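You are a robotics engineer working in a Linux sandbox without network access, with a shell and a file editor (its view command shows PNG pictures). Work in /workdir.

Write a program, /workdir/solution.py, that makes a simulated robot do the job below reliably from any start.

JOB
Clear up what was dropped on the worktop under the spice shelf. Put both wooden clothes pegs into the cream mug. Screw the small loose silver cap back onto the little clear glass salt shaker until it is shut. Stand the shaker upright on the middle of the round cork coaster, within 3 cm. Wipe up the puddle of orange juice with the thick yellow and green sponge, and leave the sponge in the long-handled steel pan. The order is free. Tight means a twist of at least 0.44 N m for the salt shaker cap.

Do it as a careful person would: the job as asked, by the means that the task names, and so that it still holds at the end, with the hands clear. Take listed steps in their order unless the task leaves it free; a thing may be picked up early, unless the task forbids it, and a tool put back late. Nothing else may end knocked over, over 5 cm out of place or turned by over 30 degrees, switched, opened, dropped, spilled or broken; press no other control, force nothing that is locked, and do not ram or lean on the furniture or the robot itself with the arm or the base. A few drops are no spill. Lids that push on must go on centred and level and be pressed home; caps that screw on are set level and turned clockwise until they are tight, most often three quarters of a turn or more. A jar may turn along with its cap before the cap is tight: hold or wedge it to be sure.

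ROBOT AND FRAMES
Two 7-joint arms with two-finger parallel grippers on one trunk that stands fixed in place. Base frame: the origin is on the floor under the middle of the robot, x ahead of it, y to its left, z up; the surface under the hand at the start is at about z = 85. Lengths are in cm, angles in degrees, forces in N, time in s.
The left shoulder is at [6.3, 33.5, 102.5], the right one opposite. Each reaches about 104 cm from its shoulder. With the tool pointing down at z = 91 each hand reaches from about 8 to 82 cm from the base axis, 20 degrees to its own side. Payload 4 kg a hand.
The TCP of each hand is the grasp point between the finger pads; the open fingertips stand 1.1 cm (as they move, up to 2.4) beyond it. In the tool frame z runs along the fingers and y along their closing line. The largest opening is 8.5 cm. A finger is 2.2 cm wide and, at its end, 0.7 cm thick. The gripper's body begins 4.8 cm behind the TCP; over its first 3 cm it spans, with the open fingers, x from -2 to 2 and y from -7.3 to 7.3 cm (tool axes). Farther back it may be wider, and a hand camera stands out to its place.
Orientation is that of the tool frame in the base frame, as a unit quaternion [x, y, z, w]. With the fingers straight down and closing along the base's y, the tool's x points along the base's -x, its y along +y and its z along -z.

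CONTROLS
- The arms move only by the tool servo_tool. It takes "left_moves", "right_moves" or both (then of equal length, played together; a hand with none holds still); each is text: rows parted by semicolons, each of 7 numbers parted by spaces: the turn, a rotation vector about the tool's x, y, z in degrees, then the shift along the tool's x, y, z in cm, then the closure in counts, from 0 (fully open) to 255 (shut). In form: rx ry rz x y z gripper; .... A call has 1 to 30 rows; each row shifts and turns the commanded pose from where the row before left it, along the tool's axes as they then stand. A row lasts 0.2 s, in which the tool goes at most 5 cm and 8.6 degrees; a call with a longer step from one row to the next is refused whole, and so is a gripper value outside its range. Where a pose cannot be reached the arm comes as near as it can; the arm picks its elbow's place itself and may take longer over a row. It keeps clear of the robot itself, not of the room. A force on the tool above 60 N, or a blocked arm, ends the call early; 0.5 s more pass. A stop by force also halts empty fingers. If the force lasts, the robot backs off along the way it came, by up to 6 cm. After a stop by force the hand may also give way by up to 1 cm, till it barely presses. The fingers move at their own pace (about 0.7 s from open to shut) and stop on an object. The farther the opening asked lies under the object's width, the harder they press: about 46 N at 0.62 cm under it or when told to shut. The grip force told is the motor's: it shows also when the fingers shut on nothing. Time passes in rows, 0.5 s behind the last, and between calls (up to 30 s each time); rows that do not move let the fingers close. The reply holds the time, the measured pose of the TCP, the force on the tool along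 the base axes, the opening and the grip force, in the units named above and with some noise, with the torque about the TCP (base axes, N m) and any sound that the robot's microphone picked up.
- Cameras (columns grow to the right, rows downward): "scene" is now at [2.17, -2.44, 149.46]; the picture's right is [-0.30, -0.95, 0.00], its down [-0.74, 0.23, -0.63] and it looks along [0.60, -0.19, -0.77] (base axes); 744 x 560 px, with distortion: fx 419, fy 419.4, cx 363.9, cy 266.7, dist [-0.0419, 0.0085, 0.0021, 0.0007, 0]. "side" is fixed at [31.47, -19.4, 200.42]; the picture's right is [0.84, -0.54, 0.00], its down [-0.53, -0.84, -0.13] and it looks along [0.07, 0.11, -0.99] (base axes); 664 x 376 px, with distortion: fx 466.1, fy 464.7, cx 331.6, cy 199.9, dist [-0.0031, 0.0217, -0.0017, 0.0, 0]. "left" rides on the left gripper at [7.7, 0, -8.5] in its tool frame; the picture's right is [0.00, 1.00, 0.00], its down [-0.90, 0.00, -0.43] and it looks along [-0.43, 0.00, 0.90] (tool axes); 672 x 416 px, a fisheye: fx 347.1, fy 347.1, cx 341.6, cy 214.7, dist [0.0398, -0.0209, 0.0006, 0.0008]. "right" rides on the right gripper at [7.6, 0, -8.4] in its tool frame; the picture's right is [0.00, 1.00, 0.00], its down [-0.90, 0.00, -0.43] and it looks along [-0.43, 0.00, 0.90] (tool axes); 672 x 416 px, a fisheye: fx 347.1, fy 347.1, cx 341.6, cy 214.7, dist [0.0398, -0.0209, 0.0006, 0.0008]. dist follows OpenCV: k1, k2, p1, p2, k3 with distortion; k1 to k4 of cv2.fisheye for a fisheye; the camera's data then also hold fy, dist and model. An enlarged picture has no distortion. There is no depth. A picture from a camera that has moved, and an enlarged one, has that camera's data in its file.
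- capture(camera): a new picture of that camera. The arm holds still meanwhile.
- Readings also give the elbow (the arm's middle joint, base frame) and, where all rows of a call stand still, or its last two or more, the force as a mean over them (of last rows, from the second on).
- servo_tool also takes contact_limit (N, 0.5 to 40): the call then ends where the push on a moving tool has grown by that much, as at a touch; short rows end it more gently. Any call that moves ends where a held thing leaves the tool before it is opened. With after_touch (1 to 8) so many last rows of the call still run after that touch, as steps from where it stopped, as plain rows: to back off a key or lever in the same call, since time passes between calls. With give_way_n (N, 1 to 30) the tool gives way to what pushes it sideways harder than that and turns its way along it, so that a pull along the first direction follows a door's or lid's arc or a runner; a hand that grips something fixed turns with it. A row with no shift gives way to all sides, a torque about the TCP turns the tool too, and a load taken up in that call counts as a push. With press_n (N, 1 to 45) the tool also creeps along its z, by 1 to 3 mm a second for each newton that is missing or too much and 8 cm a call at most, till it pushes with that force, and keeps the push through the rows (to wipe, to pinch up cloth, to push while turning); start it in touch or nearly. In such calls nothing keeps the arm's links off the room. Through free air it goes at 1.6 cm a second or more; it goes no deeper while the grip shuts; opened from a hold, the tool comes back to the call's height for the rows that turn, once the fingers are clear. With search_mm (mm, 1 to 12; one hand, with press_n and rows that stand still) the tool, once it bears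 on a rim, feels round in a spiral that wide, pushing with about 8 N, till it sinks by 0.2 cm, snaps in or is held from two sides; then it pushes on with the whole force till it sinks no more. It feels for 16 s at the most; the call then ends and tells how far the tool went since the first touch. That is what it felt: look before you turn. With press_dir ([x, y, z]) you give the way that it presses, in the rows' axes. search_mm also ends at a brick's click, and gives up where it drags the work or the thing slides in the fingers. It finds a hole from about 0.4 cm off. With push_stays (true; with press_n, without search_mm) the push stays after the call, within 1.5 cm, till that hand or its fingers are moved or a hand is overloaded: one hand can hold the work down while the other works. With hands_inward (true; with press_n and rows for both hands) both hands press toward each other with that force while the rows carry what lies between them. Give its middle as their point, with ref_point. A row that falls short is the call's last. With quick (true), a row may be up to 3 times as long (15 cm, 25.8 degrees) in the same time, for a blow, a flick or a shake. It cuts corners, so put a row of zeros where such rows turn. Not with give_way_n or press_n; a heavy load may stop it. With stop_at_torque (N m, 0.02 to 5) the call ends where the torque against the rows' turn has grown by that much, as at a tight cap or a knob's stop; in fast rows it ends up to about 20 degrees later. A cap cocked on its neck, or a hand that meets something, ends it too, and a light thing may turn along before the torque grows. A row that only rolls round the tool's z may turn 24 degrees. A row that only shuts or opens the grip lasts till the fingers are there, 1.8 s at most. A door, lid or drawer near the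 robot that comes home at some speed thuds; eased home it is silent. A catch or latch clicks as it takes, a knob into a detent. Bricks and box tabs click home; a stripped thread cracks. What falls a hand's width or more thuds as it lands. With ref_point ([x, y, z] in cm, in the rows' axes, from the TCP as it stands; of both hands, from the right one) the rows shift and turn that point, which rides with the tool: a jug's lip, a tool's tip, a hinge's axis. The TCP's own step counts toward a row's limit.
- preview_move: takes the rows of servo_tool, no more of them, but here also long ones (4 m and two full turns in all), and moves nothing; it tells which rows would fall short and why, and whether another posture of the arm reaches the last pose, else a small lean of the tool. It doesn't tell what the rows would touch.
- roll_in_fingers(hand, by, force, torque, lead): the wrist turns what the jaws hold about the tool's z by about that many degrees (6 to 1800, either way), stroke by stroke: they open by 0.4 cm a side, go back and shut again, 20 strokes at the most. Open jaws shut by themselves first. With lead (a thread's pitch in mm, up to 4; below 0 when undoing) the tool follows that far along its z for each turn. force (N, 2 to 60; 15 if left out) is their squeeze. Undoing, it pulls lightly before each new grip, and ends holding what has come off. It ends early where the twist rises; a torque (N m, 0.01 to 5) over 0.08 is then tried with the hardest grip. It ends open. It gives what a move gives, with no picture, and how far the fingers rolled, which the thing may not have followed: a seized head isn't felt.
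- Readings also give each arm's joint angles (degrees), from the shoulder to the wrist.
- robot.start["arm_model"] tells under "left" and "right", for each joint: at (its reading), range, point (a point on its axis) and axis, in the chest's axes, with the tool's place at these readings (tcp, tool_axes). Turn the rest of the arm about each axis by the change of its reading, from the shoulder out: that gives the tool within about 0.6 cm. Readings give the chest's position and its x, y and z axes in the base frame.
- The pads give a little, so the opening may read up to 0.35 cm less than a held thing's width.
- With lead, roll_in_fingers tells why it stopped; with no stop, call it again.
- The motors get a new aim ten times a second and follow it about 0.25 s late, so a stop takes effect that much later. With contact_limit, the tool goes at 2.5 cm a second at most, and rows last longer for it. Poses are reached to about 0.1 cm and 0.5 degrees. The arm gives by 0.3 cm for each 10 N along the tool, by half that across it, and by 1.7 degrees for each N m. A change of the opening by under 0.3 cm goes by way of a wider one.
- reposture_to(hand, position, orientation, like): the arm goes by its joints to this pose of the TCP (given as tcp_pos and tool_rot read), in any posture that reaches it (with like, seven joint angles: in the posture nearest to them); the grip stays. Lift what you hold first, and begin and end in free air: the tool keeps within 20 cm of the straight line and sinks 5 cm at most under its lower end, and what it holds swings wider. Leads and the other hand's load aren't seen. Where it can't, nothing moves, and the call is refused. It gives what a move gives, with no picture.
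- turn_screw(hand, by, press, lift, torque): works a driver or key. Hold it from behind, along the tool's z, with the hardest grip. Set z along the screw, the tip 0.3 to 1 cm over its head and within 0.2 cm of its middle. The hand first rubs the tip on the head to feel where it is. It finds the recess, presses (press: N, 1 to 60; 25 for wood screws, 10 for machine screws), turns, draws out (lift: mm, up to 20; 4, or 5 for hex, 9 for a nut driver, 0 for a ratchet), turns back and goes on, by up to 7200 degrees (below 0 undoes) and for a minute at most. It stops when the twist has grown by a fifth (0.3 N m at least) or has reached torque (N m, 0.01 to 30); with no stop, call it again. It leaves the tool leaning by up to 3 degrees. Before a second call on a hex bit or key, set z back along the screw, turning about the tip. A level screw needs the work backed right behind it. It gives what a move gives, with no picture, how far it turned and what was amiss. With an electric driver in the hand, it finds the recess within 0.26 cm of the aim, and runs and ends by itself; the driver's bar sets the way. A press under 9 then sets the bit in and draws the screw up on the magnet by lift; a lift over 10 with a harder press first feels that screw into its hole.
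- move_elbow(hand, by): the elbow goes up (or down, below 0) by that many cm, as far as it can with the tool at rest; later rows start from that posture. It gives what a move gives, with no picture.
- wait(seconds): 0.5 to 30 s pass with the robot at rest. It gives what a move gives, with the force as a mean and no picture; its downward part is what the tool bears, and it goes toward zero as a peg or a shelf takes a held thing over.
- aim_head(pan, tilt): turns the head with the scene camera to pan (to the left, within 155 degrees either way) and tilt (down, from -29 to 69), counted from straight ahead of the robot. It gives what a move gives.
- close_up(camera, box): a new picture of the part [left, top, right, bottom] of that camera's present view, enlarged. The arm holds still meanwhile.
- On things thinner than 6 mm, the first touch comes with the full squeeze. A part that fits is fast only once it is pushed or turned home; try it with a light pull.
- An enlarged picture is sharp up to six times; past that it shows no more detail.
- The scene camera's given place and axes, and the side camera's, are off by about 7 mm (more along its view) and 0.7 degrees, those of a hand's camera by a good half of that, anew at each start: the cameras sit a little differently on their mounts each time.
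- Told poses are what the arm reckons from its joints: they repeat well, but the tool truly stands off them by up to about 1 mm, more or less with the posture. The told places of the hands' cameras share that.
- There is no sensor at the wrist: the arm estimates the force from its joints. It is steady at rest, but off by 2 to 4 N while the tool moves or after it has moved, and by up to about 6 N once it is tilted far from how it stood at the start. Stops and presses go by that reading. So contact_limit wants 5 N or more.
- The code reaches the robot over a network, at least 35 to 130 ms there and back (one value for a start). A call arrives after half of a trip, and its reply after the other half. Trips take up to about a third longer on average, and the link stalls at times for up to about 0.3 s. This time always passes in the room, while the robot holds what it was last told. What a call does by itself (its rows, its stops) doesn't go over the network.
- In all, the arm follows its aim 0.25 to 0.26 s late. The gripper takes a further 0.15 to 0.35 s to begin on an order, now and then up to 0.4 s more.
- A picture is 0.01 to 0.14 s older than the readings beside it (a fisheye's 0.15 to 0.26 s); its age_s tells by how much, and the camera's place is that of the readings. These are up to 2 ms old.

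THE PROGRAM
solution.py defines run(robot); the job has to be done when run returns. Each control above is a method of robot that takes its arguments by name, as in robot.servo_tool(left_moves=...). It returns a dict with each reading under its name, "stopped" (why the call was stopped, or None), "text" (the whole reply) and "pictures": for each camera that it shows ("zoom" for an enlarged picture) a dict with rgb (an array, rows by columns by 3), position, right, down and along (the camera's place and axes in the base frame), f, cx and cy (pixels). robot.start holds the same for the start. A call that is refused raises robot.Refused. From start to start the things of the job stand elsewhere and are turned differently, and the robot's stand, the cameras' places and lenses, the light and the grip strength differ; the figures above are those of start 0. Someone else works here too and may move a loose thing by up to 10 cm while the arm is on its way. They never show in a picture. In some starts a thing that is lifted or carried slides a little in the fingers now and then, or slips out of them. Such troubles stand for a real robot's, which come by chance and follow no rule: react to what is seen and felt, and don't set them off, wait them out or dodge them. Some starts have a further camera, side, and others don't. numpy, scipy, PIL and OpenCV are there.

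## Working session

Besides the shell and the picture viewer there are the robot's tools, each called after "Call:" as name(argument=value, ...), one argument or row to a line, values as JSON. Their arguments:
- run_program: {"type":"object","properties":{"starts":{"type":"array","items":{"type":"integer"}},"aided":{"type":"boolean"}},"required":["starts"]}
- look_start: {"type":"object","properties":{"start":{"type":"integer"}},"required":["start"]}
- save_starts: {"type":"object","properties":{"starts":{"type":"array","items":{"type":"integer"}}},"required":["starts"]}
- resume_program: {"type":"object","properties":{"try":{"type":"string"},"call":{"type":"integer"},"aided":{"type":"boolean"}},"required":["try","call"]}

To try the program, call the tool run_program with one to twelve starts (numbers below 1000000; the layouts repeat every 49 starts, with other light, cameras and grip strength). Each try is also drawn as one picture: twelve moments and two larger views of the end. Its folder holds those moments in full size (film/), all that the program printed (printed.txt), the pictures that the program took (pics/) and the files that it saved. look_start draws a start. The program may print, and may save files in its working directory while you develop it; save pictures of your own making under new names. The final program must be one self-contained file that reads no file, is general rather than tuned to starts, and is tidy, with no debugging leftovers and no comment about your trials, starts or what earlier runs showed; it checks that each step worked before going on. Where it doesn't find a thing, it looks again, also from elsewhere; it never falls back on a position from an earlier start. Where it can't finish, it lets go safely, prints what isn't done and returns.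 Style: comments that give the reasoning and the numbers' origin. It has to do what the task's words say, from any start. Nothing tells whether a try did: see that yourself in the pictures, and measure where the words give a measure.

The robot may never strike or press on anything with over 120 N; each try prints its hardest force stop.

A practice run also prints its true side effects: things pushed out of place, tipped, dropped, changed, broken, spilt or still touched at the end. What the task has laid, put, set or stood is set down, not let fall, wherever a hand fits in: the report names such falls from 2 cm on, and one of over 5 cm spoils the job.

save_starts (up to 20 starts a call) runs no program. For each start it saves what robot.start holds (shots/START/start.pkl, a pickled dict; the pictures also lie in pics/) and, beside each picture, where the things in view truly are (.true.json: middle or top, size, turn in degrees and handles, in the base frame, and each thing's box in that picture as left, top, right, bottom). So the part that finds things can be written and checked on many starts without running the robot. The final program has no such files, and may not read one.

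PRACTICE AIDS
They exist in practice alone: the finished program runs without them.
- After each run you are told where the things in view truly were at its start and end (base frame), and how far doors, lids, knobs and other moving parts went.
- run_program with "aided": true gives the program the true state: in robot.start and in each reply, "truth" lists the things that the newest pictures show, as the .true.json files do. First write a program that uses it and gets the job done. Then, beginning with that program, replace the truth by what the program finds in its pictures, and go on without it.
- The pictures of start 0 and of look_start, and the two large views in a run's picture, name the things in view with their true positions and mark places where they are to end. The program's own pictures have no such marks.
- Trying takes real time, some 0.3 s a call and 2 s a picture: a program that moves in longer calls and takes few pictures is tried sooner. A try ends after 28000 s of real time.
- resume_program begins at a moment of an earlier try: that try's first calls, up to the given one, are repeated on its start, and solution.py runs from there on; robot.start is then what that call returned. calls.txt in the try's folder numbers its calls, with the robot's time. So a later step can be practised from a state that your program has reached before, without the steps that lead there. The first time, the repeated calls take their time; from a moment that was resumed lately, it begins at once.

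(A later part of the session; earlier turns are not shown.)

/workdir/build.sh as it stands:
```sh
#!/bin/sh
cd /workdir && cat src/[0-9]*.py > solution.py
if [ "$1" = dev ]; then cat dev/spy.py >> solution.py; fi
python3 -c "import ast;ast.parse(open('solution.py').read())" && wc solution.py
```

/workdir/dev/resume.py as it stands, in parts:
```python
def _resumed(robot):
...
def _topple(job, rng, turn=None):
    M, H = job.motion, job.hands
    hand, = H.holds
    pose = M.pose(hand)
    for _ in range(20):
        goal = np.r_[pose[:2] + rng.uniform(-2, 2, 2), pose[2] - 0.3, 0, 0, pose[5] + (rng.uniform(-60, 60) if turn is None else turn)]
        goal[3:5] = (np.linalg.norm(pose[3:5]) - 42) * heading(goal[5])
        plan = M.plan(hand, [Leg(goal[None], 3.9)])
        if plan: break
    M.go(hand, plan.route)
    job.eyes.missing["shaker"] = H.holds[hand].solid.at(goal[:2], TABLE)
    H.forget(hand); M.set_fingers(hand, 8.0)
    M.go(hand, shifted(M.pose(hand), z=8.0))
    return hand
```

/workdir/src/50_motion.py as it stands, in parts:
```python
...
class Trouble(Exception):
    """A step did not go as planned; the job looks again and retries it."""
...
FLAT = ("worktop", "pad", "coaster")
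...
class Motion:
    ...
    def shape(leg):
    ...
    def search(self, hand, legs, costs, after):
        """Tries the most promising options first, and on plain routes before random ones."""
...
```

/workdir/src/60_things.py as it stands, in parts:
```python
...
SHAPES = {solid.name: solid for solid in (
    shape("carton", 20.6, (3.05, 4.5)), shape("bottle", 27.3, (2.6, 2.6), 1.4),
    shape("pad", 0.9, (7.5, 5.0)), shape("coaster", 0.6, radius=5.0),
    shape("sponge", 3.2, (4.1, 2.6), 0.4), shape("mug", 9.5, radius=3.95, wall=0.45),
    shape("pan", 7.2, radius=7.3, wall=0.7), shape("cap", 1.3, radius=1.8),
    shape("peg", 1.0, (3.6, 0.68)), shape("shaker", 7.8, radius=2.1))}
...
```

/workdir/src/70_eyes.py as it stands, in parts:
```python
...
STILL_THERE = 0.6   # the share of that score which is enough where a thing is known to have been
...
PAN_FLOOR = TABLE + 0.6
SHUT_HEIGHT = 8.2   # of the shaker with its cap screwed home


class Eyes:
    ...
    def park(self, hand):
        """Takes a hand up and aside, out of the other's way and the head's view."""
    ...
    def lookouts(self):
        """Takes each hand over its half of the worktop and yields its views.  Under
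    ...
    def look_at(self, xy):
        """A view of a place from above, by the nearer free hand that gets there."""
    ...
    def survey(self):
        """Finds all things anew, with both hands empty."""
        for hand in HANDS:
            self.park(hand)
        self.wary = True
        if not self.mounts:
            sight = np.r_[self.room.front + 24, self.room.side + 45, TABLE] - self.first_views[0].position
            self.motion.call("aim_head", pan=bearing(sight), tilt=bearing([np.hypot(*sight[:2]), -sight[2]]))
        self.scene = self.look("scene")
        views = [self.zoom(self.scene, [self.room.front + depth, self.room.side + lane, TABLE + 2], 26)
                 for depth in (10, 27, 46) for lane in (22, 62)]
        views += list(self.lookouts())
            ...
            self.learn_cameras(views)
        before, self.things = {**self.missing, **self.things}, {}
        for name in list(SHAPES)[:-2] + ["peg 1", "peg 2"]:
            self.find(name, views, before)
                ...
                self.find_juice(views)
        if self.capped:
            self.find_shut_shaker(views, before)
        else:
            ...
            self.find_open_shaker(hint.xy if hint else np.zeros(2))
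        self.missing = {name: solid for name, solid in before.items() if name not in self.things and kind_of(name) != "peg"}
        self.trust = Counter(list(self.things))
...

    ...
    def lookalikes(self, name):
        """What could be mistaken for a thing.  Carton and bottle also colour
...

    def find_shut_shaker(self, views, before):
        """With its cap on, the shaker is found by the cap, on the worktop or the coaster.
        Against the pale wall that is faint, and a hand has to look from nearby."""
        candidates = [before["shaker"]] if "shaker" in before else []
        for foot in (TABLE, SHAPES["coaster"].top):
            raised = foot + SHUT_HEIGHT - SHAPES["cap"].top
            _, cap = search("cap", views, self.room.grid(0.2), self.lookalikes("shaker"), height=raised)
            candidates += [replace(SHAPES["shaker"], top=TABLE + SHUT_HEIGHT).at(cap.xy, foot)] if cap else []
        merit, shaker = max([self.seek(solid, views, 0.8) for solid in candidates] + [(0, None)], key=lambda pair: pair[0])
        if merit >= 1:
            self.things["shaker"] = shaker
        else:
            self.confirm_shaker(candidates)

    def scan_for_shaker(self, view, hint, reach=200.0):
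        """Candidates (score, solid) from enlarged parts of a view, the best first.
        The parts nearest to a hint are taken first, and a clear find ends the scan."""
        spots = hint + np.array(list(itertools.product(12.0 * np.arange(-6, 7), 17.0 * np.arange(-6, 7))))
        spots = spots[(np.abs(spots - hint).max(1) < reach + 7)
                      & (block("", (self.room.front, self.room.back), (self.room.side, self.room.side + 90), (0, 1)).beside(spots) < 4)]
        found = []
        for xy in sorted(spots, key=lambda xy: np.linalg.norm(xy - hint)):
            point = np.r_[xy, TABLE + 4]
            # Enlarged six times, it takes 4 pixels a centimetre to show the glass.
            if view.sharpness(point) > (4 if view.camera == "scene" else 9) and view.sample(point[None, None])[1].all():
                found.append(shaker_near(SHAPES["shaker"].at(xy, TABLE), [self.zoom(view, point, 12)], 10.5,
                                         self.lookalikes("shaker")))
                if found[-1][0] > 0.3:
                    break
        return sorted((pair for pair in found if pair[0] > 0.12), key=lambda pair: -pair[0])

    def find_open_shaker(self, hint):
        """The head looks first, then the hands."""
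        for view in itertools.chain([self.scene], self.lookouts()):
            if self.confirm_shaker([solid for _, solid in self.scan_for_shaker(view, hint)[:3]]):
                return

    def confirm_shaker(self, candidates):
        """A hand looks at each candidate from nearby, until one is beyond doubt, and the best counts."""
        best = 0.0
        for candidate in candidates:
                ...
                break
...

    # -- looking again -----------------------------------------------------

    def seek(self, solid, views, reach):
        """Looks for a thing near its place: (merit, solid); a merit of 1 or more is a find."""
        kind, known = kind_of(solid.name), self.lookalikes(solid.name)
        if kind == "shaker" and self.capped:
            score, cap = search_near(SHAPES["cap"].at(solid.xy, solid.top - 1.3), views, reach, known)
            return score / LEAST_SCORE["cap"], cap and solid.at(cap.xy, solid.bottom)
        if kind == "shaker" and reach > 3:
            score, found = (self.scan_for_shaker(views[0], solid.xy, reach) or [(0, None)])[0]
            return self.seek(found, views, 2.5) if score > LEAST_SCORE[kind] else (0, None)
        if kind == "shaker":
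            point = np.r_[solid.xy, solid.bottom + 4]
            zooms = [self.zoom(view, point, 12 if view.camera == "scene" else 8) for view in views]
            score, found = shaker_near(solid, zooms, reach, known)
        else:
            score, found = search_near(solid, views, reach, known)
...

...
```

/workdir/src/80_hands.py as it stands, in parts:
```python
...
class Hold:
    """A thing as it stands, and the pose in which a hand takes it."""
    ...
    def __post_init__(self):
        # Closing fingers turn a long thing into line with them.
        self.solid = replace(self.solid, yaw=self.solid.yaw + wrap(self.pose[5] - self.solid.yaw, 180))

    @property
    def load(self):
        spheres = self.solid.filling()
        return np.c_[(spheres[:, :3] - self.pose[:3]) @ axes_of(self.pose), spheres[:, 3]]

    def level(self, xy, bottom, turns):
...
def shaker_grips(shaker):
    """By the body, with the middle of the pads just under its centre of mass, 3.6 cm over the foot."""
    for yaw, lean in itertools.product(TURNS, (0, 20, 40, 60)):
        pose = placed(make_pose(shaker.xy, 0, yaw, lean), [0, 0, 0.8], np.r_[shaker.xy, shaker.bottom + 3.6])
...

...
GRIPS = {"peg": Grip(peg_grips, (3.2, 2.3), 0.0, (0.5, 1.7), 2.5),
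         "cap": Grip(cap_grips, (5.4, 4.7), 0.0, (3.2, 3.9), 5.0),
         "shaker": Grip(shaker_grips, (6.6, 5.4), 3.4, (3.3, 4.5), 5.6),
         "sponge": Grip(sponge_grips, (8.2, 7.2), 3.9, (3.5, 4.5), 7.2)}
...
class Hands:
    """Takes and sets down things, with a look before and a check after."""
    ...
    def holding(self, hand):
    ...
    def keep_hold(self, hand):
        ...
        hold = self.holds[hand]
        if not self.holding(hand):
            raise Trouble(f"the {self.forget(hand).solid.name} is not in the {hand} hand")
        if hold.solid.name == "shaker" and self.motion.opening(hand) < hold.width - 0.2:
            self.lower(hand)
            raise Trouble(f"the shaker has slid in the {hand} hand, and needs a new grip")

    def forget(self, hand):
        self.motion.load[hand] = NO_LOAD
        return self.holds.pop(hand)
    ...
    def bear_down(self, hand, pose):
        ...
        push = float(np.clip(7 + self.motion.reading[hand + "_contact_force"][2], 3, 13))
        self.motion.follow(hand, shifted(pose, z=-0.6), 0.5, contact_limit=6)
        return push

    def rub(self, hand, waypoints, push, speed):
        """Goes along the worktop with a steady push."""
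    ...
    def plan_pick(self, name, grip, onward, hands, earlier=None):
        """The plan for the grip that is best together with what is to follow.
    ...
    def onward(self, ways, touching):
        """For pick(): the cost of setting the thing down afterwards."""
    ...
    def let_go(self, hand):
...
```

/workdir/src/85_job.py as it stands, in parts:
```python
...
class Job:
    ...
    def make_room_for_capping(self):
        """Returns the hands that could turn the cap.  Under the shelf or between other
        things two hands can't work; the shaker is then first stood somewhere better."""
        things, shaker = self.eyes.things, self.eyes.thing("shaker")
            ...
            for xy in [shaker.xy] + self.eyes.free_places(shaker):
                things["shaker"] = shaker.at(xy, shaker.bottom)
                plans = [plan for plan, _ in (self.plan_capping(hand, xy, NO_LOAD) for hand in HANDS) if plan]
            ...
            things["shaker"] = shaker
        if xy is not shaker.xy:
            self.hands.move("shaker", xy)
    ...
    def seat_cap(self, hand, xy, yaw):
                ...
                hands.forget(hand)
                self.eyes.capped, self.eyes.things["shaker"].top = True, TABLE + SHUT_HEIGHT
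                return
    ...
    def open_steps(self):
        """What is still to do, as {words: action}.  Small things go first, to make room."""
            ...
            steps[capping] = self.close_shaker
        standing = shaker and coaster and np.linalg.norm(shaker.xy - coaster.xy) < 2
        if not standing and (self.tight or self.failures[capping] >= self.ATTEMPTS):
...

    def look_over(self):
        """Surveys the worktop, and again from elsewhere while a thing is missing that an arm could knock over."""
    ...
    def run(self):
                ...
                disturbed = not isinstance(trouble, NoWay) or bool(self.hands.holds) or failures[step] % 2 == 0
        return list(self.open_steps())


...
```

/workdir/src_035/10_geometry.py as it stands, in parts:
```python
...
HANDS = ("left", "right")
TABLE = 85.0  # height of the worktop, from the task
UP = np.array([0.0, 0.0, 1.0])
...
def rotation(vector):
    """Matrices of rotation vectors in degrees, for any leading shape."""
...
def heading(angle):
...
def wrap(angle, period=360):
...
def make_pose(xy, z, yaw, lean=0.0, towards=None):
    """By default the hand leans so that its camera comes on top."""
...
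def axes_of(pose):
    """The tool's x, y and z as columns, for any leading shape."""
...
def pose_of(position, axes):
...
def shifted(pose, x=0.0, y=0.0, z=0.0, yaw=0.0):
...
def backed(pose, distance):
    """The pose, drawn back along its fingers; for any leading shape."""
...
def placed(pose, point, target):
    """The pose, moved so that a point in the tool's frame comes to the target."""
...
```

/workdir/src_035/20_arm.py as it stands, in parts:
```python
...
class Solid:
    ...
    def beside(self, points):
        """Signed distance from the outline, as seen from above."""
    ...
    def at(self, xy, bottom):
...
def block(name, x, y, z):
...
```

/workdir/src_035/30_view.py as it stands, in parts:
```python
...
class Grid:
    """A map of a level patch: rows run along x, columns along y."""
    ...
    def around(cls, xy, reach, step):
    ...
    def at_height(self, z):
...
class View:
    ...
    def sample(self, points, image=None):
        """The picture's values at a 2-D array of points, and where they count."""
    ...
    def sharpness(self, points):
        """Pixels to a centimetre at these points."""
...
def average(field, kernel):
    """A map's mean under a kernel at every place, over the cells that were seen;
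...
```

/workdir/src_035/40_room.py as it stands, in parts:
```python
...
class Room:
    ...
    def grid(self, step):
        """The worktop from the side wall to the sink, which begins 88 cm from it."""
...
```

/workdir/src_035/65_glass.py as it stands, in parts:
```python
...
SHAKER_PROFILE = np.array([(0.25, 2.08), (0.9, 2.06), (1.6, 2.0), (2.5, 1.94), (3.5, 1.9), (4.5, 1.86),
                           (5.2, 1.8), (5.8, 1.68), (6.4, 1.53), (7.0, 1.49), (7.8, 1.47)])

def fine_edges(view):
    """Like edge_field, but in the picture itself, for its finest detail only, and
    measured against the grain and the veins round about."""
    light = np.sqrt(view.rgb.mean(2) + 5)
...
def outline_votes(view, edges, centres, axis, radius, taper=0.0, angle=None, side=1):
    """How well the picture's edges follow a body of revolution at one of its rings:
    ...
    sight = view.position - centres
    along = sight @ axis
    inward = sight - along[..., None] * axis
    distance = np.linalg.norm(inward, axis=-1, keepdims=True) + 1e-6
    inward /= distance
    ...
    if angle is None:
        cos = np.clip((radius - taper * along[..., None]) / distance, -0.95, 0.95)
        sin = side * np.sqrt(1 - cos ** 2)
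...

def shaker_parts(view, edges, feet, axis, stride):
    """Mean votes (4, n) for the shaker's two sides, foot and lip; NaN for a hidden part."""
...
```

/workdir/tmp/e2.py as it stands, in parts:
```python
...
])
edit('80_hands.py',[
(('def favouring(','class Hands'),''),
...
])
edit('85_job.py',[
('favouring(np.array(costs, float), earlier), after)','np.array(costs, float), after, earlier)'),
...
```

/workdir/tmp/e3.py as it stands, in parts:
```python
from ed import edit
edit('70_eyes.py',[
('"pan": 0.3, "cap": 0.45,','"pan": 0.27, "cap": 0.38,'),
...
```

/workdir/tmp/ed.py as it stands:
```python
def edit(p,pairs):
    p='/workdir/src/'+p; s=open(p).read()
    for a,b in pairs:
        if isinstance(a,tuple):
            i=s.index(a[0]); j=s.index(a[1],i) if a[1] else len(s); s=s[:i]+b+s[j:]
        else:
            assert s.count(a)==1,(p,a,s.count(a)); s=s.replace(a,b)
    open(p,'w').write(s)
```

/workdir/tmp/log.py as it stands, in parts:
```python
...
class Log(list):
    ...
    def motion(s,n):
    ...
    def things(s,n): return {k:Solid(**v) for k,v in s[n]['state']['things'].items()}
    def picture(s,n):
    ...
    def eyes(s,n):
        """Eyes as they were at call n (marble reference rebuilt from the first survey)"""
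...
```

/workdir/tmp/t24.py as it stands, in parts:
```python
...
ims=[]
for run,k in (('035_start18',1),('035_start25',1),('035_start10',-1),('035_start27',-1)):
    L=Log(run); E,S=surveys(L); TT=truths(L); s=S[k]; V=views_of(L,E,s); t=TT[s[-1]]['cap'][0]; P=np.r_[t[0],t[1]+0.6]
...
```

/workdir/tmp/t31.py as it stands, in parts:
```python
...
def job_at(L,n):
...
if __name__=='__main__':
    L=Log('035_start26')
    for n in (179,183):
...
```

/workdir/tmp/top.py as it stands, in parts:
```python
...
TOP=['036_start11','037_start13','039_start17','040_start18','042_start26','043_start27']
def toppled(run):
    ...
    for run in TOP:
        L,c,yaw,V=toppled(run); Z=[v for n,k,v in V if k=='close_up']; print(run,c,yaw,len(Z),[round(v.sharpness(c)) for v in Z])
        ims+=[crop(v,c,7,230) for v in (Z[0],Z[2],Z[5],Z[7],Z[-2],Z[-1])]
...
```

View /workdir/tmp/a.png

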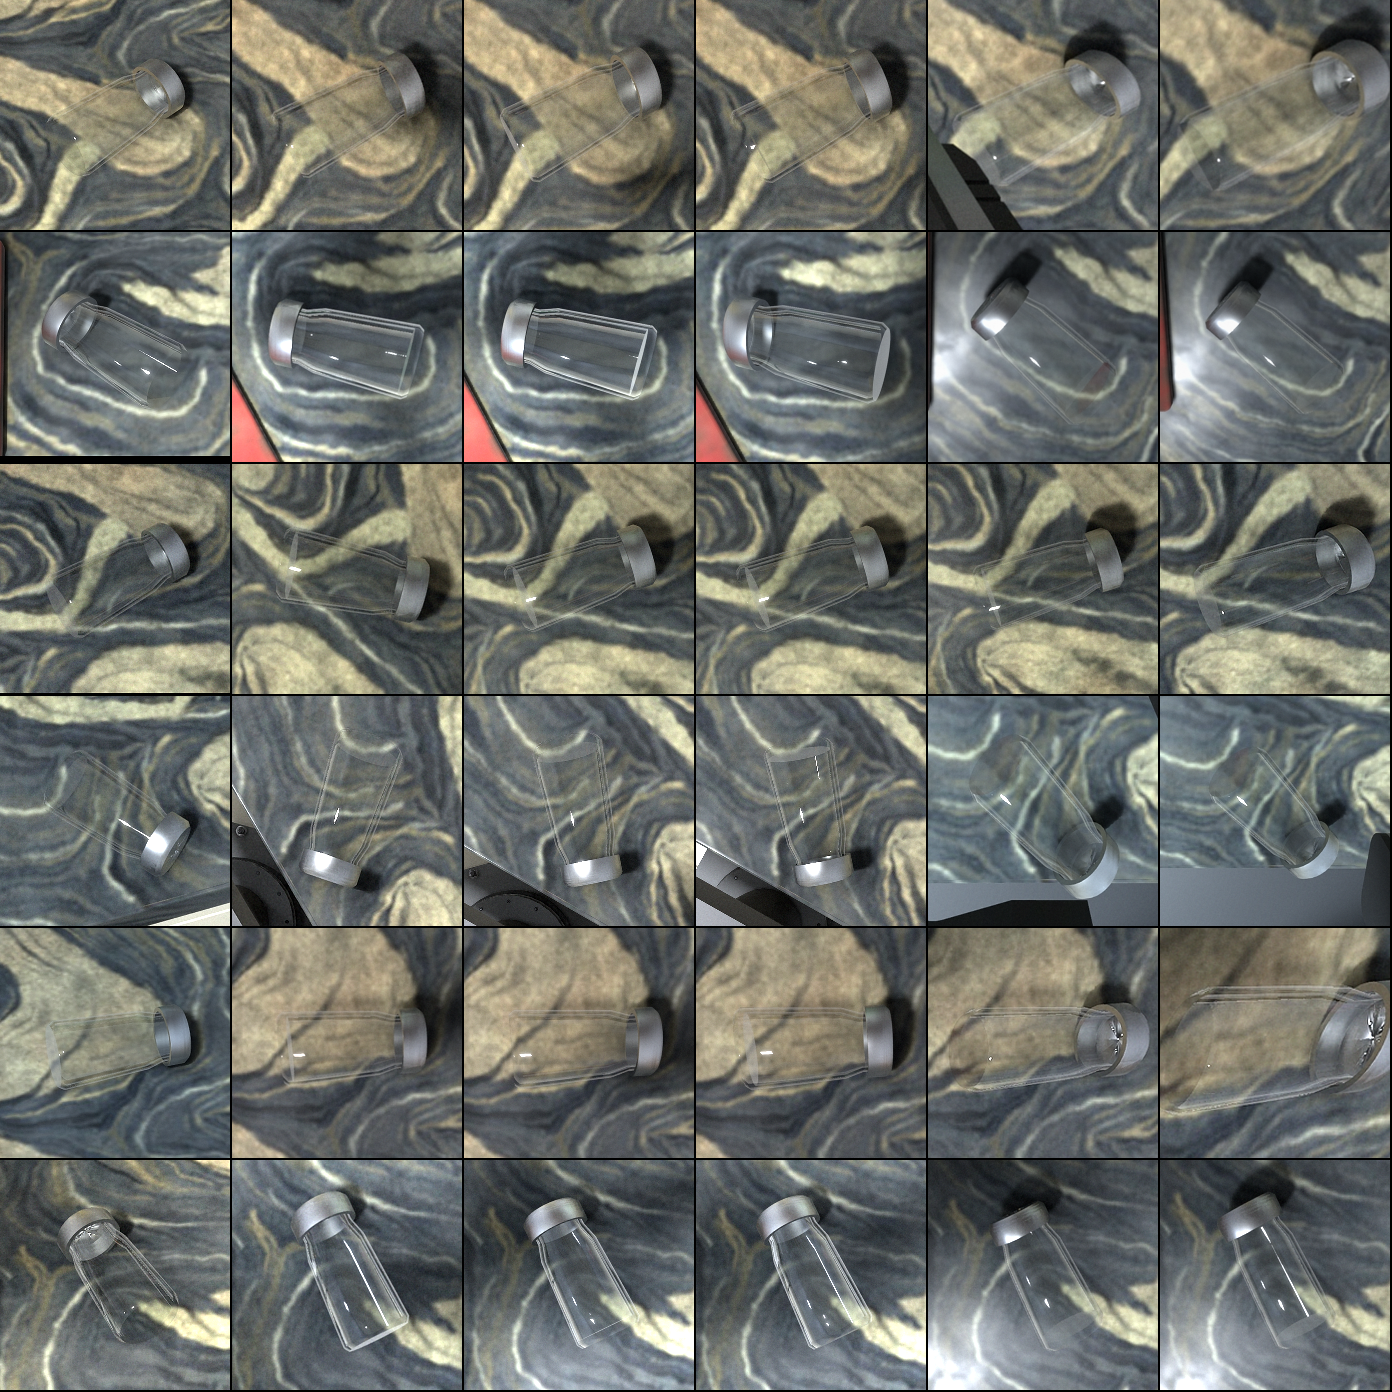

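```bash
cd /workdir/tmp; export OMP_NUM_THREADS=1; cat > e4.py <<'E'
from ed import edit
edit('65_glass.py',[
('''    along = sight @ axis
    inward = sight - along[..., None] * axis
''','''    along = (sight * axis).sum(-1, keepdims=True)
    inward = sight - along * axis
'''),
('taper * along[..., None])','taper * along)'),
(('def shaker_parts(',None),'''def shaker_probes(capped):
    """Where to look for edges: along the shaker's two sides, its foot, and its lip or the cap's rims."""
    heights = np.arange(1.0, 6.7 if capped else 7.1, 0.33)
    radii = np.interp(heights, *SHAKER_PROFILE.T)
    tapers = np.minimum(-np.gradient(radii, heights), 0.15)
    sides = [[(h, dict(radius=r, taper=t, side=side)) for h, r, t in zip(heights, radii, tapers)] for side in (1, -1)]
    foot = [(0.25, dict(radius=2.08, angle=angle)) for angle in range(-75, 76, 15)]
    if capped:
        return sides + [foot, [(h, dict(radius=1.8, angle=angle)) for h in (6.9, 8.1) for angle in range(-60, 61, 20)]]
    return sides + [foot, [(7.8, dict(radius=1.47, angle=angle)) for angle in range(110, 251, 14)]]


def shaker_score(view, edges, feet, axis, parts, stride=1):
    """A geometric mean over the parts, so that a few strong edges of some other thing
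    don't pass for the whole outline.  A hidden part counts as a poor one."""
    logs = []
    for probes in parts:
        votes = np.array([outline_votes(view, edges, feet + height * axis, axis, **probe)
                          for height, probe in probes[stride // 2::stride]])
        seen = np.isfinite(votes).sum(0)
        mean = np.where(seen > 0.4 * len(votes), np.nansum(votes, 0) / np.maximum(seen, 1), 0.05)
        logs.append(np.log(np.maximum(mean, -0.05) + 0.1))
    return np.exp(np.average(logs, 0, (3, 3, 2, 2)[:len(parts)])) - 0.1


def shaker_near(solid, view, reach, known=(), capped=False):
    """Like search_near, for the standing shaker in an enlarged picture."""
    edges, parts = fine_edges(view), shaker_probes(capped)
    best, xy = -1.0, solid.xy
    for span, step in ((reach, 0.1), (0.12, 0.03)):
        feet = Grid.around(xy, span, step).at_height(solid.bottom).reshape(-1, 3)
        for other in known:
            feet = feet[other.beside(feet) > 1.5]
        if not len(feet):
            return -1.0, None
        # A third of the outline is enough to weed out most places.
        for stride in (3, 1):
            score = shaker_score(view, edges, feet, UP, parts, stride)
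            feet, best = feet[np.argsort(-score)[:300]], score.max()
        xy = feet[0, :2]
    return best, solid.at(xy, solid.bottom)


def lying_shaker_near(solid, view, reach, known=(), capped=False):
    """The same for a shaker that has fallen over; its yaw points from foot to neck.
    The sides alone give the line on which it lies, and the ends then the place on that."""
    edges, parts = fine_edges(view), shaker_probes(capped)
    places = np.r_[solid.xy, 0.0][None]
    for spans, steps, used, stride, kept in (((reach, reach, 178), (1.2, 0.12, 4), 2, 4, 3000), ((0, 0, 0), (1, 1, 1), 2, 1, 150),
                                             ((1.2, 0.06, 2), (0.1, 0.06, 2), 4, 2, 20), ((0.1, 0.06, 1.5), (0.05, 0.03, 0.75), 4, 1, 1)):
        along, across, turn = np.meshgrid(*(np.arange(-span, span + step / 2, step) for span, step in zip(spans, steps)))
        yaws = (places[:, 2:] + turn.ravel()).ravel()
        xy = (places[:, :1] + 1j * places[:, 1:2] + (along + 1j * across).ravel() * np.exp(1j * np.radians(places[:, 2:] + turn.ravel()))).ravel()
        places = np.c_[xy.real, xy.imag, yaws]
        for other in known:
            places = places[other.beside(places) > 1.5]
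        if not len(places):
            return -1.0, None
        # The foot is wider than the neck, so the axis dips by 2 degrees.
        axes = np.c_[heading(places[:, 2]).T, np.full(len(places), -0.035)].astype(np.float32)
        feet = np.c_[places[:, :2], np.full(len(places), TABLE + 1.94)].astype(np.float32) - 4.0 * axes
        score = shaker_score(view, edges, feet, axes, parts[:used], stride)
        places = places[np.argsort(-score)[:kept]]
    return score.max(), replace(LYING, xy=places[0, :2], yaw=places[0, 2])
'''),
('''

def fine_edges''','''
LYING = shape("shaker", 4.2, (2.0, 0.0), 2.1)


def fine_edges'''),
])
E
python3 e4.py; cat > t35.py <<'E'
from top import *
rng=np.random.default_rng(0)
for run in TOP[int(sys.argv[1])::2]:
    L,c,yaw,V=toppled(run); Z=[v for n,k,v in V if k=='close_up']
    for v in Z[:1]+Z[2:6]+Z[-3:]:
        t=time.time(); sc,s=lying_shaker_near(LYING.at(c[:2]+rng.uniform(-5,5,2),TABLE),v,10.5,[],True); t=time.time()-t
        f,_=lying_shaker_near(LYING.at(c[:2],TABLE),v,10.5,[replace(LYING,xy=c[:2],yaw=yaw,radius=1.5)],True)
        u,_=shaker_near(SHAPES['shaker'].at(c[:2],TABLE),v,10.5,[],True)
        d=(s.xy-c[:2])@np.array([heading(yaw),heading(yaw+90)]).T
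        print(run,v.camera,round(v.sharpness(c)),'score %.2f'%sc,d,'yaw %.1f'%wrap(s.yaw-yaw),'false %.2f upright %.2f'%(f,u),'%.1fs'%t,flush=True)
E
(python3 t35.py 0 > a.txt 2>&1 & python3 t35.py 1 > b.txt 2>&1; wait); cat a.txt b.txt
```

```text
036_start11 scene 30 score 0.38 [-0.14  0.01] yaw -2.7 false 0.16 upright 0.08 0.7s
036_start11 right 23 score 0.31 [-0.03  0.01] yaw 0.5 false 0.14 upright 0.16 0.6s
036_start11 right 38 score 0.29 [-0.02  0.01] yaw 0.5 false 0.11 upright 0.10 0.7s
036_start11 right 23 score 0.28 [-0.13 -0.02] yaw -3.5 false 0.12 upright 0.11 0.7s
036_start11 right 36 score 0.28 [0.02 0.03] yaw -0.2 false 0.11 upright 0.10 0.7s
036_start11 right 23 score 0.29 [-0.13 -0.05] yaw 1.3 false 0.12 upright 0.10 0.7s
036_start11 left 19 score 0.31 [-1.3  -0.03] yaw 0.5 false 0.16 upright 0.16 0.7s
036_start11 left 16 score 0.28 [-0.23 -0.05] yaw 1.8 false 0.14 upright 0.10 0.7s
039_start17 scene 31 score 0.28 [0.16 0.01] yaw -1.4 false 0.10 upright 0.07 0.7s
039_start17 right 23 score 0.44 [0.14 0.13] yaw 1.1 false 0.17 upright 0.14 0.6s
039_start17 right 38 score 0.38 [0.17 0.1 ] yaw 0.1 false 0.11 upright 0.12 0.6s
039_start17 right 25 score 0.46 [0.15 0.14] yaw 0.1 false 0.19 upright 0.18 0.7s
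039_start17 right 39 score 0.43 [0.09 0.09] yaw 0.1 false 0.12 upright 0.15 0.8s
039_start17 right 24 score 0.30 [ 0.05 -0.01] yaw -2.2 false 0.16 upright 0.13 0.8s
039_start17 right 27 score 0.37 [ 0.11 -0.  ] yaw -2.9 false 0.14 upright 0.15 0.8s
039_start17 left 22 score 0.39 [ 0.04 -0.07] yaw 4.1 false 0.17 upright 0.10 0.8s
042_start26 scene 30 score 0.38 [-0.03 -0.17] yaw -4.0 false 0.18 upright 0.08 0.7s
042_start26 right 24 score 0.41 [ 0.09 -0.1 ] yaw -1.3 false 0.16 upright 0.13 0.8s
042_start26 right 38 score 0.37 [ 0.1  -0.08] yaw -2.8 false 0.12 upright 0.12 0.8s
042_start26 right 23 score 0.41 [ 0.01 -0.15] yaw -1.3 false 0.14 upright 0.14 0.7s
042_start26 right 37 score 0.39 [ 0.03 -0.15] yaw -0.3 false 0.11 upright 0.11 0.8s
042_start26 left 17 score 0.38 [ 0.15 -0.1 ] yaw 6.7 false 0.15 upright 0.16 0.7s
042_start26 left 17 score 0.38 [-0.11 -0.09] yaw -1.3 false 0.16 upright 0.30 0.7s
042_start26 left 15 score 0.36 [-0.12 -0.08] yaw -2.0 false 0.21 upright 0.19 0.7s
037_start13 scene 32 score 0.42 [-0.08 -0.04] yaw 3.1 false 0.18 upright 0.12 0.7s
037_start13 left 23 score 0.62 [-0.17 -0.03] yaw -0.9 false 0.20 upright 0.19 0.6s
037_start13 left 37 score 0.55 [-0.16  0.03] yaw 0.4 false 0.19 upright 0.21 0.6s
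037_start13 left 23 score 0.62 [-0.12 -0.05] yaw -0.6 false 0.24 upright 0.21 0.7s
037_start13 left 37 score 0.53 [-0.17  0.01] yaw -0.6 false 0.18 upright 0.22 0.7s
037_start13 left 18 score 0.44 [0.02 0.03] yaw 1.9 false 0.22 upright 0.23 0.7s
037_start13 left 24 score 0.57 [-0.08 -0.02] yaw 0.4 false 0.24 upright 0.15 0.7s
037_start13 left 25 score 0.54 [-0.14  0.01] yaw 1.9 false 0.19 upright 0.17 0.7s
040_start18 scene 31 score 0.37 [ 0.07 -0.05] yaw -0.1 false 0.16 upright 0.09 0.7s
040_start18 right 23 score 0.46 [-0.04  0.05] yaw -0.1 false 0.35 upright 0.26 0.6s
040_start18 right 38 score 0.41 [0.03 0.1 ] yaw 0.9 false 0.29 upright 0.22 0.7s
040_start18 right 24 score 0.46 [0.05 0.02] yaw 0.9 false 0.37 upright 0.31 0.7s
040_start18 right 39 score 0.43 [0.07 0.02] yaw 0.9 false 0.31 upright 0.26 0.8s
040_start18 right 25 score 0.34 [-0.85 -0.24] yaw -4.1 false 0.16 upright 0.15 0.8s
040_start18 left 24 score 0.50 [ 0.22 -0.12] yaw 0.4 false 0.24 upright 0.12 0.8s
040_start18 left 26 score 0.48 [ 0.09 -0.11] yaw -0.9 false 0.17 upright 0.12 0.8s
043_start27 scene 30 score 0.44 [-0.1  -0.12] yaw 2.2 false 0.14 upright 0.15 0.8s
043_start27 left 24 score 0.52 [-0.18 -0.08] yaw 2.9 false 0.15 upright 0.22 0.8s
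043_start27 left 38 score 0.44 [-0.17 -0.07] yaw 3.9 false 0.14 upright 0.21 0.7s
043_start27 left 25 score 0.48 [-0.12 -0.08] yaw -0.1 false 0.15 upright 0.27 0.7s
043_start27 left 39 score 0.44 [-0.16 -0.1 ] yaw 2.9 false 0.12 upright 0.25 0.7s
043_start27 left 17 score 0.49 [ 0.09 -0.13] yaw -1.1 false 0.15 upright 0.13 0.7s
043_start27 left 26 score 0.47 [ 0.02 -0.1 ] yaw 2.2 false 0.16 upright 0.14 0.7s
043_start27 left 26 score 0.47 [ 0.04 -0.2 ] yaw 1.4 false 0.16 upright 0.16 0.7s
```

```bash
cd /workdir/tmp; export OMP_NUM_THREADS=1; cat > e5.py <<'E'
from ed import edit
edit('65_glass.py',[
('''LYING = shape("shaker", 4.2, (2.0, 0.0), 2.1)
''','''SHUT = shape("shaker", 8.2, radius=2.1)        # with its cap screwed home
LYING = shape("shaker", 4.2, (2.0, 0.0), 2.1)  # fallen over; the yaw points from foot to neck
# Lying, its middle is this high, and its axis dips by so many degrees towards the slimmer neck.
LYING_HEIGHT, LYING_DIP = 1.94, 2.0


def lying(solid):
    return solid.name == "shaker" and solid.half[0] > 0
'''),
(('def shaker_near(',None),'''def shaker_near(solid, view, reach, known, capped):
    """Like search_near, for the shaker in an enlarged picture."""
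    score = partial(shaker_score, view, fine_edges(view))
    return (lying_near if lying(solid) else standing_near)(solid, reach, known, score, shaker_probes(capped))


def standing_near(solid, reach, known, score, parts):
    best, xy = -1.0, solid.xy
    for span, step in ((reach, 0.1), (0.12, 0.03)):
        feet = Grid.around(xy, span, step).at_height(solid.bottom).reshape(-1, 3)
        for other in known:
            feet = feet[other.beside(feet) > 1.5]
        if not len(feet):
            return -1.0, None
        # A third of the outline is enough to weed out most places.
        for stride in (3, 1):
            scores = score(feet, UP, parts, stride)
            feet, best = feet[np.argsort(-scores)[:300]], scores.max()
        xy = feet[0, :2]
    return best, solid.at(xy, solid.bottom)


def lying_near(solid, reach, known, score, parts):
    """The two sides alone give the line on which the shaker lies, and the ends then its place on it."""
    places = np.r_[solid.xy, 0.0][None]
    # Each round: spans and steps (along, across, yaw), the parts used, their stride, and the places kept.
    for spans, steps, used, stride, kept in (((reach, reach, 178), (1.2, 0.12, 4), 2, 4, 3000),
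                                             ((0, 0, 0), (1, 1, 1), 2, 1, 150),
                                             ((1.2, 0.06, 2), (0.1, 0.06, 2), 4, 2, 20),
                                             ((0.1, 0.06, 1.5), (0.05, 0.03, 0.75), 4, 1, 1)):
        ticks = [np.arange(-span, span + step / 2, step) for span, step in zip(spans, steps)]
        along, across, turn = (axis.reshape(-1, 1) for axis in np.meshgrid(*ticks))
        yaws = places[:, 2] + turn
        x, y = places[:, :2].T[:, None] + along * heading(yaws) + across * heading(yaws + 90)
        places = np.c_[x.ravel(), y.ravel(), yaws.ravel()]
        for other in known:
            places = places[other.beside(places) > 1.5]
        if not len(places):
            return -1.0, None
        axes = np.c_[heading(places[:, 2]).T, np.full(len(places), -np.radians(LYING_DIP))]
        feet = np.c_[places[:, :2], np.full(len(places), solid.bottom + LYING_HEIGHT)] - 4.0 * axes
        scores = score(feet, axes, parts[:used], stride)
        places = places[np.argsort(-scores)[:kept]]
    # With a yaw to choose as well, chance fits score a quarter higher than for the standing shaker.
    return 0.8 * scores.max(), replace(solid, xy=places[0, :2], yaw=places[0, 2])
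'''),
])
edit('70_eyes.py',[
('''SHUT_HEIGHT = 8.2   # of the shaker with its cap screwed home
''',''),
('''        before, self.things = {**self.missing, **self.things}, {}
''','''        before, self.things = {**self.missing, **self.things}, {}
'''),
(('''        if self.capped:
            self.find_shut_shaker''','        self.missing = {name'),'''        if not (self.capped and self.find_shut_shaker(views, before)):
            self.find_glass(before)
'''),
(('    def find_shut_shaker(','    # -- looking again'),'''    def find_shut_shaker(self, views, before):
        """With its cap on, the shaker is found by the cap, on the worktop or the coaster.
        Against the pale wall that is faint, and a hand has to look from nearby."""
        candidates = [SHUT.at(before["shaker"].xy, before["shaker"].bottom)] if "shaker" in before else []
        for foot in (TABLE, SHAPES["coaster"].top):
            raised = foot - TABLE + SHUT.top - SHAPES["cap"].top
            _, cap = search("cap", views, self.room.grid(0.2), self.lookalikes("shaker"), height=raised)
            candidates += [SHUT.at(cap.xy, foot)] if cap else []
        merit, shaker = max([self.seek(solid, views, 0.8) for solid in candidates] + [(0, None)], key=lambda pair: pair[0])
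        if merit >= 1:
            self.things["shaker"] = shaker
        return merit >= 1 or self.confirm_shaker(candidates)

    def find_glass(self, before):
        """The head looks first, then the hands.  A shaker that got lost may have fallen over."""
        last, shapes = before.get("shaker"), [SHUT if self.capped else SHAPES["shaker"]]
        if self.surveys and (self.capped or last is None or "shaker" in self.missing or lying(last)):
            shapes.append(LYING)
        hint = last or self.things.get("cap")
        for view in itertools.chain([self.scene], self.lookouts()):
            candidates = self.scan_for_shaker(view, shapes, hint.xy if hint else np.zeros(2))[:2 + len(shapes)]
            if self.confirm_shaker([solid for _, solid in candidates]):
                return

    def scan_for_shaker(self, view, shapes, hint, reach=200.0):
        """Candidates (score, solid) from enlarged parts of a view, the best first.
        The parts nearest to a hint are taken first, and a clear find ends the scan."""
        spots = hint + np.array(list(itertools.product(12.0 * np.arange(-6, 7), 17.0 * np.arange(-6, 7))))
        spots = spots[(np.abs(spots - hint).max(1) < reach + 7)
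                      & (block("", (self.room.front, self.room.back), (self.room.side, self.room.side + 90), (0, 1)).beside(spots) < 4)]
        found = []
        for xy in sorted(spots, key=lambda xy: np.linalg.norm(xy - hint)):
            point = np.r_[xy, TABLE + 4]
            # Enlarged six times, it takes 4 pixels a centimetre to show the glass.
            if view.sharpness(point) > (4 if view.camera == "scene" else 9) and view.sample(point[None, None])[1].all():
                zoom = self.zoom(view, point, 12)
                found += [shaker_near(solid.at(xy, TABLE), zoom, 10.5, self.lookalikes("shaker"), self.capped) for solid in shapes]
                if max(score for score, _ in found) > 0.3:
                    break
        return sorted((pair for pair in found if pair[0] > 0.12), key=lambda pair: -pair[0])

    def confirm_shaker(self, candidates):
        """A hand looks at each candidate from nearby, until one is beyond doubt, and the best counts.
        From one side, a standing and a lying shaker look much alike, so then all are looked at."""
        best, mats = 0.0, [self.things[name] for name in FLAT if name in self.things]
        for candidate in candidates:
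            candidate = candidate.at(candidate.xy, max([TABLE] + [mat.top for mat in mats if mat.beside(candidate.xy) < 0]))
            closer = self.look_at(candidate.xy)
            merit, shaker = self.seek(candidate, [closer], 2.5) if closer else (0, None)
            for hand in HANDS:
                self.park(hand)
            # A grainy camera shows it faintly, but two views don't agree on a standing thing's place by chance.
            agreed = merit >= STILL_THERE and not lying(shaker) and np.linalg.norm(shaker.xy - candidate.xy) < 0.5
            if merit > best and (merit >= 1 or agreed):
                best, self.things["shaker"] = merit, shaker
            if best > 1.4 and not any(map(lying, candidates)):
                break
        return best > 0

'''),
('''        if kind == "shaker" and self.capped:
''','''        if kind == "shaker" and self.capped and not lying(solid):
'''),
('self.scan_for_shaker(views[0], solid.xy, reach)','self.scan_for_shaker(views[0], [solid], solid.xy, reach)'),
('''            point = np.r_[solid.xy, solid.bottom + 4]
            zooms = [self.zoom(view, point, 12 if view.camera == "scene" else 8) for view in views]
            score, found = shaker_near(solid, zooms, reach, known)
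''','''            zoom = self.zoom(views[0], np.r_[solid.xy, (solid.bottom + solid.top) / 2], 12 if views[0].camera == "scene" else 8)
            score, found = shaker_near(solid, zoom, reach, known, self.capped)
'''),
])
edit('80_hands.py',[
('''        self.solid = replace(self.solid, yaw=self.solid.yaw + wrap(self.pose[5] - self.solid.yaw, 180))
''','''        self.solid = replace(self.solid, yaw=self.solid.yaw + wrap(self.pose[5] - self.solid.yaw, 180))
        if lying(self.solid):  # it is noted as it should stand, with the hand turned along
            xy, bottom = self.solid.xy, self.solid.bottom
            turn = rotation((90 + LYING_DIP) * np.r_[heading(self.solid.yaw - 90), 0])
            position = np.r_[xy, bottom + 4.0] + turn @ (self.pose[:3] - np.r_[xy, bottom + LYING_HEIGHT])
            self.solid, self.pose = SHUT.at(xy, bottom), pose_of(position, turn @ axes_of(self.pose))
'''),
('''    """By the body, with the middle of the pads just under its centre of mass, 3.6 cm over the foot."""
''','''    """By the body, with the middle of the pads just under its centre of mass, 3.6 cm from the foot.
    If it lies, the fingers lean towards the foot by about half of the quarter turn that rights it."""
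    if lying(shaker):
        towards, spot = shaker.yaw + 180, np.r_[shaker.xy - 0.4 * heading(shaker.yaw), shaker.bottom + LYING_HEIGHT + 0.4]
        for lean, camera in itertools.product((12, 20, 30, 45, 60), (0, 180)):
            pose = placed(make_pose(shaker.xy, 0, towards + camera, lean, towards), [0, 0, 0.8], spot)
            yield pose, shifted(backed(pose, 4.0), z=3.5), abs(lean - 45) / 15
        return
'''),
('''        if not self.holding(hand):
            raise Trouble(f"the {self.forget(hand).solid.name} is not in the {hand} hand")
''','''        if not self.holding(hand):
            self.note_loss(hand)
            raise Trouble(f"the {self.forget(hand).solid.name} is not in the {hand} hand")
'''),
('''    def forget(self, hand):
''','''    def note_loss(self, hand):
        """The next survey looks for the load first under the hand."""
        solid = self.holds[hand].solid
        self.eyes.missing[solid.name] = solid.at(self.motion.pose(hand)[:2], TABLE)

    def forget(self, hand):
'''),
('''contact_limit=6)
        self.let_go(hand)
''','''contact_limit=6)
        self.note_loss(hand)
        self.let_go(hand)
'''),
])
edit('85_job.py',[
('''        things two hands can't work; the shaker is then first stood somewhere better."""''','''        things two hands can't work; the shaker is then first stood somewhere better, as it is if it lies."""'''),
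('things["shaker"] = shaker.at(xy, shaker.bottom)','things["shaker"] = (SHUT if lying(shaker) else shaker).at(xy, shaker.bottom)'),
('if xy is not shaker.xy:','if xy is not shaker.xy or lying(shaker):'),
('True, TABLE + SHUT_HEIGHT','True, SHUT.top'),
('standing = shaker and coaster and np','standing = shaker and coaster and not lying(shaker) and np'),
('''    def look_over(self):''','''    def withdraw(self):
        """Whatever has gone wrong, the hands end up empty and clear of the things."""
        for hand in sorted(HANDS, key=lambda hand: hand in self.hands.holds):
            actions = [self.hands.lower] * (hand in self.hands.holds) + [self.hands.back_off, self.eyes.park]
            for action in actions:
                try:
                    action(hand)
                except Trouble as trouble:
                    print(f"Trouble: {trouble}.")

    def look_over(self):'''),
('''        return list(self.open_steps())
''','''        else:
            self.withdraw()
        return list(self.open_steps())
'''),
])
E
python3 e5.py; grep -n "SHUT_HEIGHT\|find_open" ../src/*; cd ..; ./build.sh dev; cd tmp; cat > t36.py <<'E'
from top import *
from t31 import job_at
# planning for a lying shaker at many yaws, and upright-vs-lying scores on standing shakers
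for run,n in (('035_start11',216),('035_start13',207),('035_start25',332),('035_start26',455))[int(sys.argv[1])::2]:
    L=Log(run); n=max(k for k in range(n) if 'park' in L[k]['stack']); J=job_at(L,n); J.eyes.capped=True; s=J.eyes.things['shaker']; o=[]
    for yaw in range(0,360,45):
        J.eyes.things['shaker']=replace(LYING,xy=s.xy+2*heading(yaw),yaw=yaw); c=J.eyes.things['coaster']
        t=time.time(); p=J.hands.plan_pick('shaker',GRIPS['shaker'],J.hands.onward(partial(Hands.standing,c.xy,c.top),FLAT),HANDS)
        if p:
            h=Hold(J.eyes.things['shaker'],p.poses[1],3.9); print(run,yaw,p.hand,p.poses[1].round(1),'->',h.pose.round(1),'load z',(h.load[:,:3]@axes_of(p.poses[1]).T+p.poses[1][:3])[:,2].round(1),'%.0fs'%(time.time()-t),flush=True)
        else: print(run,yaw,None)
E
(python3 t36.py 0 > a.txt 2>&1 & python3 t36.py 1 > b.txt 2>&1; wait); cat a.txt b.txt
```

```text
  2357  14848 122259 solution.py
035_start11 0 right [ 41.2  -9.4  88.  -30.    0.    0. ] -> [40.1 -9.4 89.  62.   0.   0. ] load z [87.  86.9 86.9] 1s
035_start11 45 left [ 40.8  -7.8  87.9 -31.8 -31.8  45. ] -> [39.9 -8.6 89.1 33.2 33.2 45. ] load z [87.  86.9 86.9] 1s
035_start11 90 left [ 39.2  -7.2  87.9  -0.  -45.  -90. ] -> [ 39.2  -8.3  89.1  -0.   47.  -90. ] load z [87.  86.9 86.9] 1s
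035_start11 135 right [ 37.7  -7.8  87.9  31.8 -31.8 135. ] -> [ 38.5  -8.6  89.1 -33.2  33.2 135. ] load z [87.  86.9 86.9] 2s
035_start11 180 left [  37.2   -9.4   88.    30.    -0.  -180. ] -> [  38.3   -9.4   89.   -62.    -0.  -180. ] load z [87.  86.9 86.9] 1s
035_start11 225 left [  37.8  -10.8   88.    21.2   21.2 -135. ] -> [  38.6  -10.    89.   -43.8  -43.8 -135. ] load z [87.  86.9 86.9] 0s
035_start11 270 right [ 39.2 -11.5  87.9   0.   45.   90. ] -> [ 39.2 -10.4  89.1   0.  -47.   90. ] load z [87.  86.9 86.9] 1s
035_start11 315 right [ 40.8 -10.9  87.9 -31.8  31.8 -45. ] -> [ 39.9 -10.1  89.1  33.2 -33.2 -45. ] load z [87.  86.9 86.9] 1s
Traceback (most recent call last):
  File "/workdir/tmp/t36.py", line 5, in <module>
    L=Log(run); n=max(k for k in range(n) if 'park' in L[k]['stack']); J=job_at(L,n); J.eyes.capped=True; s=J.eyes.things['shaker']; o=[]
                                                                                                            ~~~~~~~~~~~~~^^^^^^^^^^
KeyError: 'shaker'
035_start13 0 left [ 33.6   4.9  88.  -30.    0.    0. ] -> [32.5  4.9 89.  62.   0.   0. ] load z [87.  86.9 86.9] 1s
035_start13 45 left [  33.2    6.5   87.9  -31.8  -31.8 -135. ] -> [  32.4    5.7   89.1   33.2   33.2 -135. ] load z [87.  86.9 86.9] 1s
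035_start13 90 right [ 31.6   6.8  88.1  -0.  -20.   90. ] -> [31.6  5.8 88.8  0.  72.  90. ] load z [87.  86.9 86.9] 2s
035_start13 135 right [ 30.2   6.4  88.   21.2 -21.2 135. ] -> [ 31.    5.6  89.  -43.8  43.8 135. ] load z [87.  86.9 86.9] 1s
035_start13 180 left [  29.9    4.9   88.1   12.    -0.  -180. ] -> [  30.8    4.9   88.7  -80.     0.  -180. ] load z [87.  86.9 86.9] 1s
035_start13 225 left [  30.2    3.5   88.    21.2   21.2 -135. ] -> [  31.     4.3   89.   -43.8  -43.8 -135. ] load z [87.  86.9 86.9] 1s
035_start13 270 left [ 31.6   2.9  88.    0.   30.  -90. ] -> [ 31.6   4.   89.    0.  -62.  -90. ] load z [87.  86.9 86.9] 0s
035_start13 315 right [ 33.2   3.4  87.9 -31.8  31.8 -45. ] -> [ 32.4   4.2  89.1  33.2 -33.2 -45. ] load z [87.  86.9 86.9] 1s
035_start26 0 None
035_start26 45 left [ 53.7  -8.2  88.  -21.2 -21.2  45. ] -> [52.9 -9.  89.  43.8 43.8 45. ] load z [87.  86.9 86.9] 0s
035_start26 90 left [ 52.3  -7.5  87.9  -0.  -45.  -90. ] -> [ 52.3  -8.6  89.1  -0.   47.  -90. ] load z [87.  86.9 86.9] 1s
035_start26 135 left [ 50.8  -8.1  87.9  31.8 -31.8 -45. ] -> [ 51.6  -8.9  89.1 -33.2  33.2 -45. ] load z [87.  86.9 86.9] 1s
035_start26 180 left [50.1 -9.6 87.9 45.  -0.  -0. ] -> [ 51.3  -9.6  89.1 -47.    0.   -0. ] load z [87.  86.9 86.9] 1s
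035_start26 225 left [  51.   -11.    88.1   14.1   14.1 -135. ] -> [  51.7  -10.2   88.8  -50.9  -50.9 -135. ] load z [87.  86.9 86.9] 1s
035_start26 270 right [ 52.3 -11.8  87.9   0.   45.  -90. ] -> [ 52.3 -10.7  89.1   0.  -47.  -90. ] load z [87.  86.9 86.9] 1s
035_start26 315 right [ 53.7 -11.   88.  -21.2  21.2 -45. ] -> [ 52.9 -10.3  89.   43.8 -43.8 -45. ] load z [87.  86.9 86.9] 1s
```

```bash
cd /workdir; python3 - <<'E'
s=open('dev/resume.py').read()
s=s.replace("for _ in range(20):","for k in range(40):").replace("rng.uniform(-2, 2, 2),","rng.uniform(-2, 2, 2) - [k / 2, 0],")
open('dev/resume.py','w').write(s)
E
cat > dev/exp_top2.py <<'E'


def _plain_run(robot):
    job = _resumed(robot)
    _topple(job, np.random.default_rng(int(robot.start["t"] * 10) + 1))
    print(job.run())
E
./build.sh dev; cat dev/states.py dev/resume.py dev/exp_top2.py >> solution.py
```

```text
  2357  14848 122259 solution.py
```

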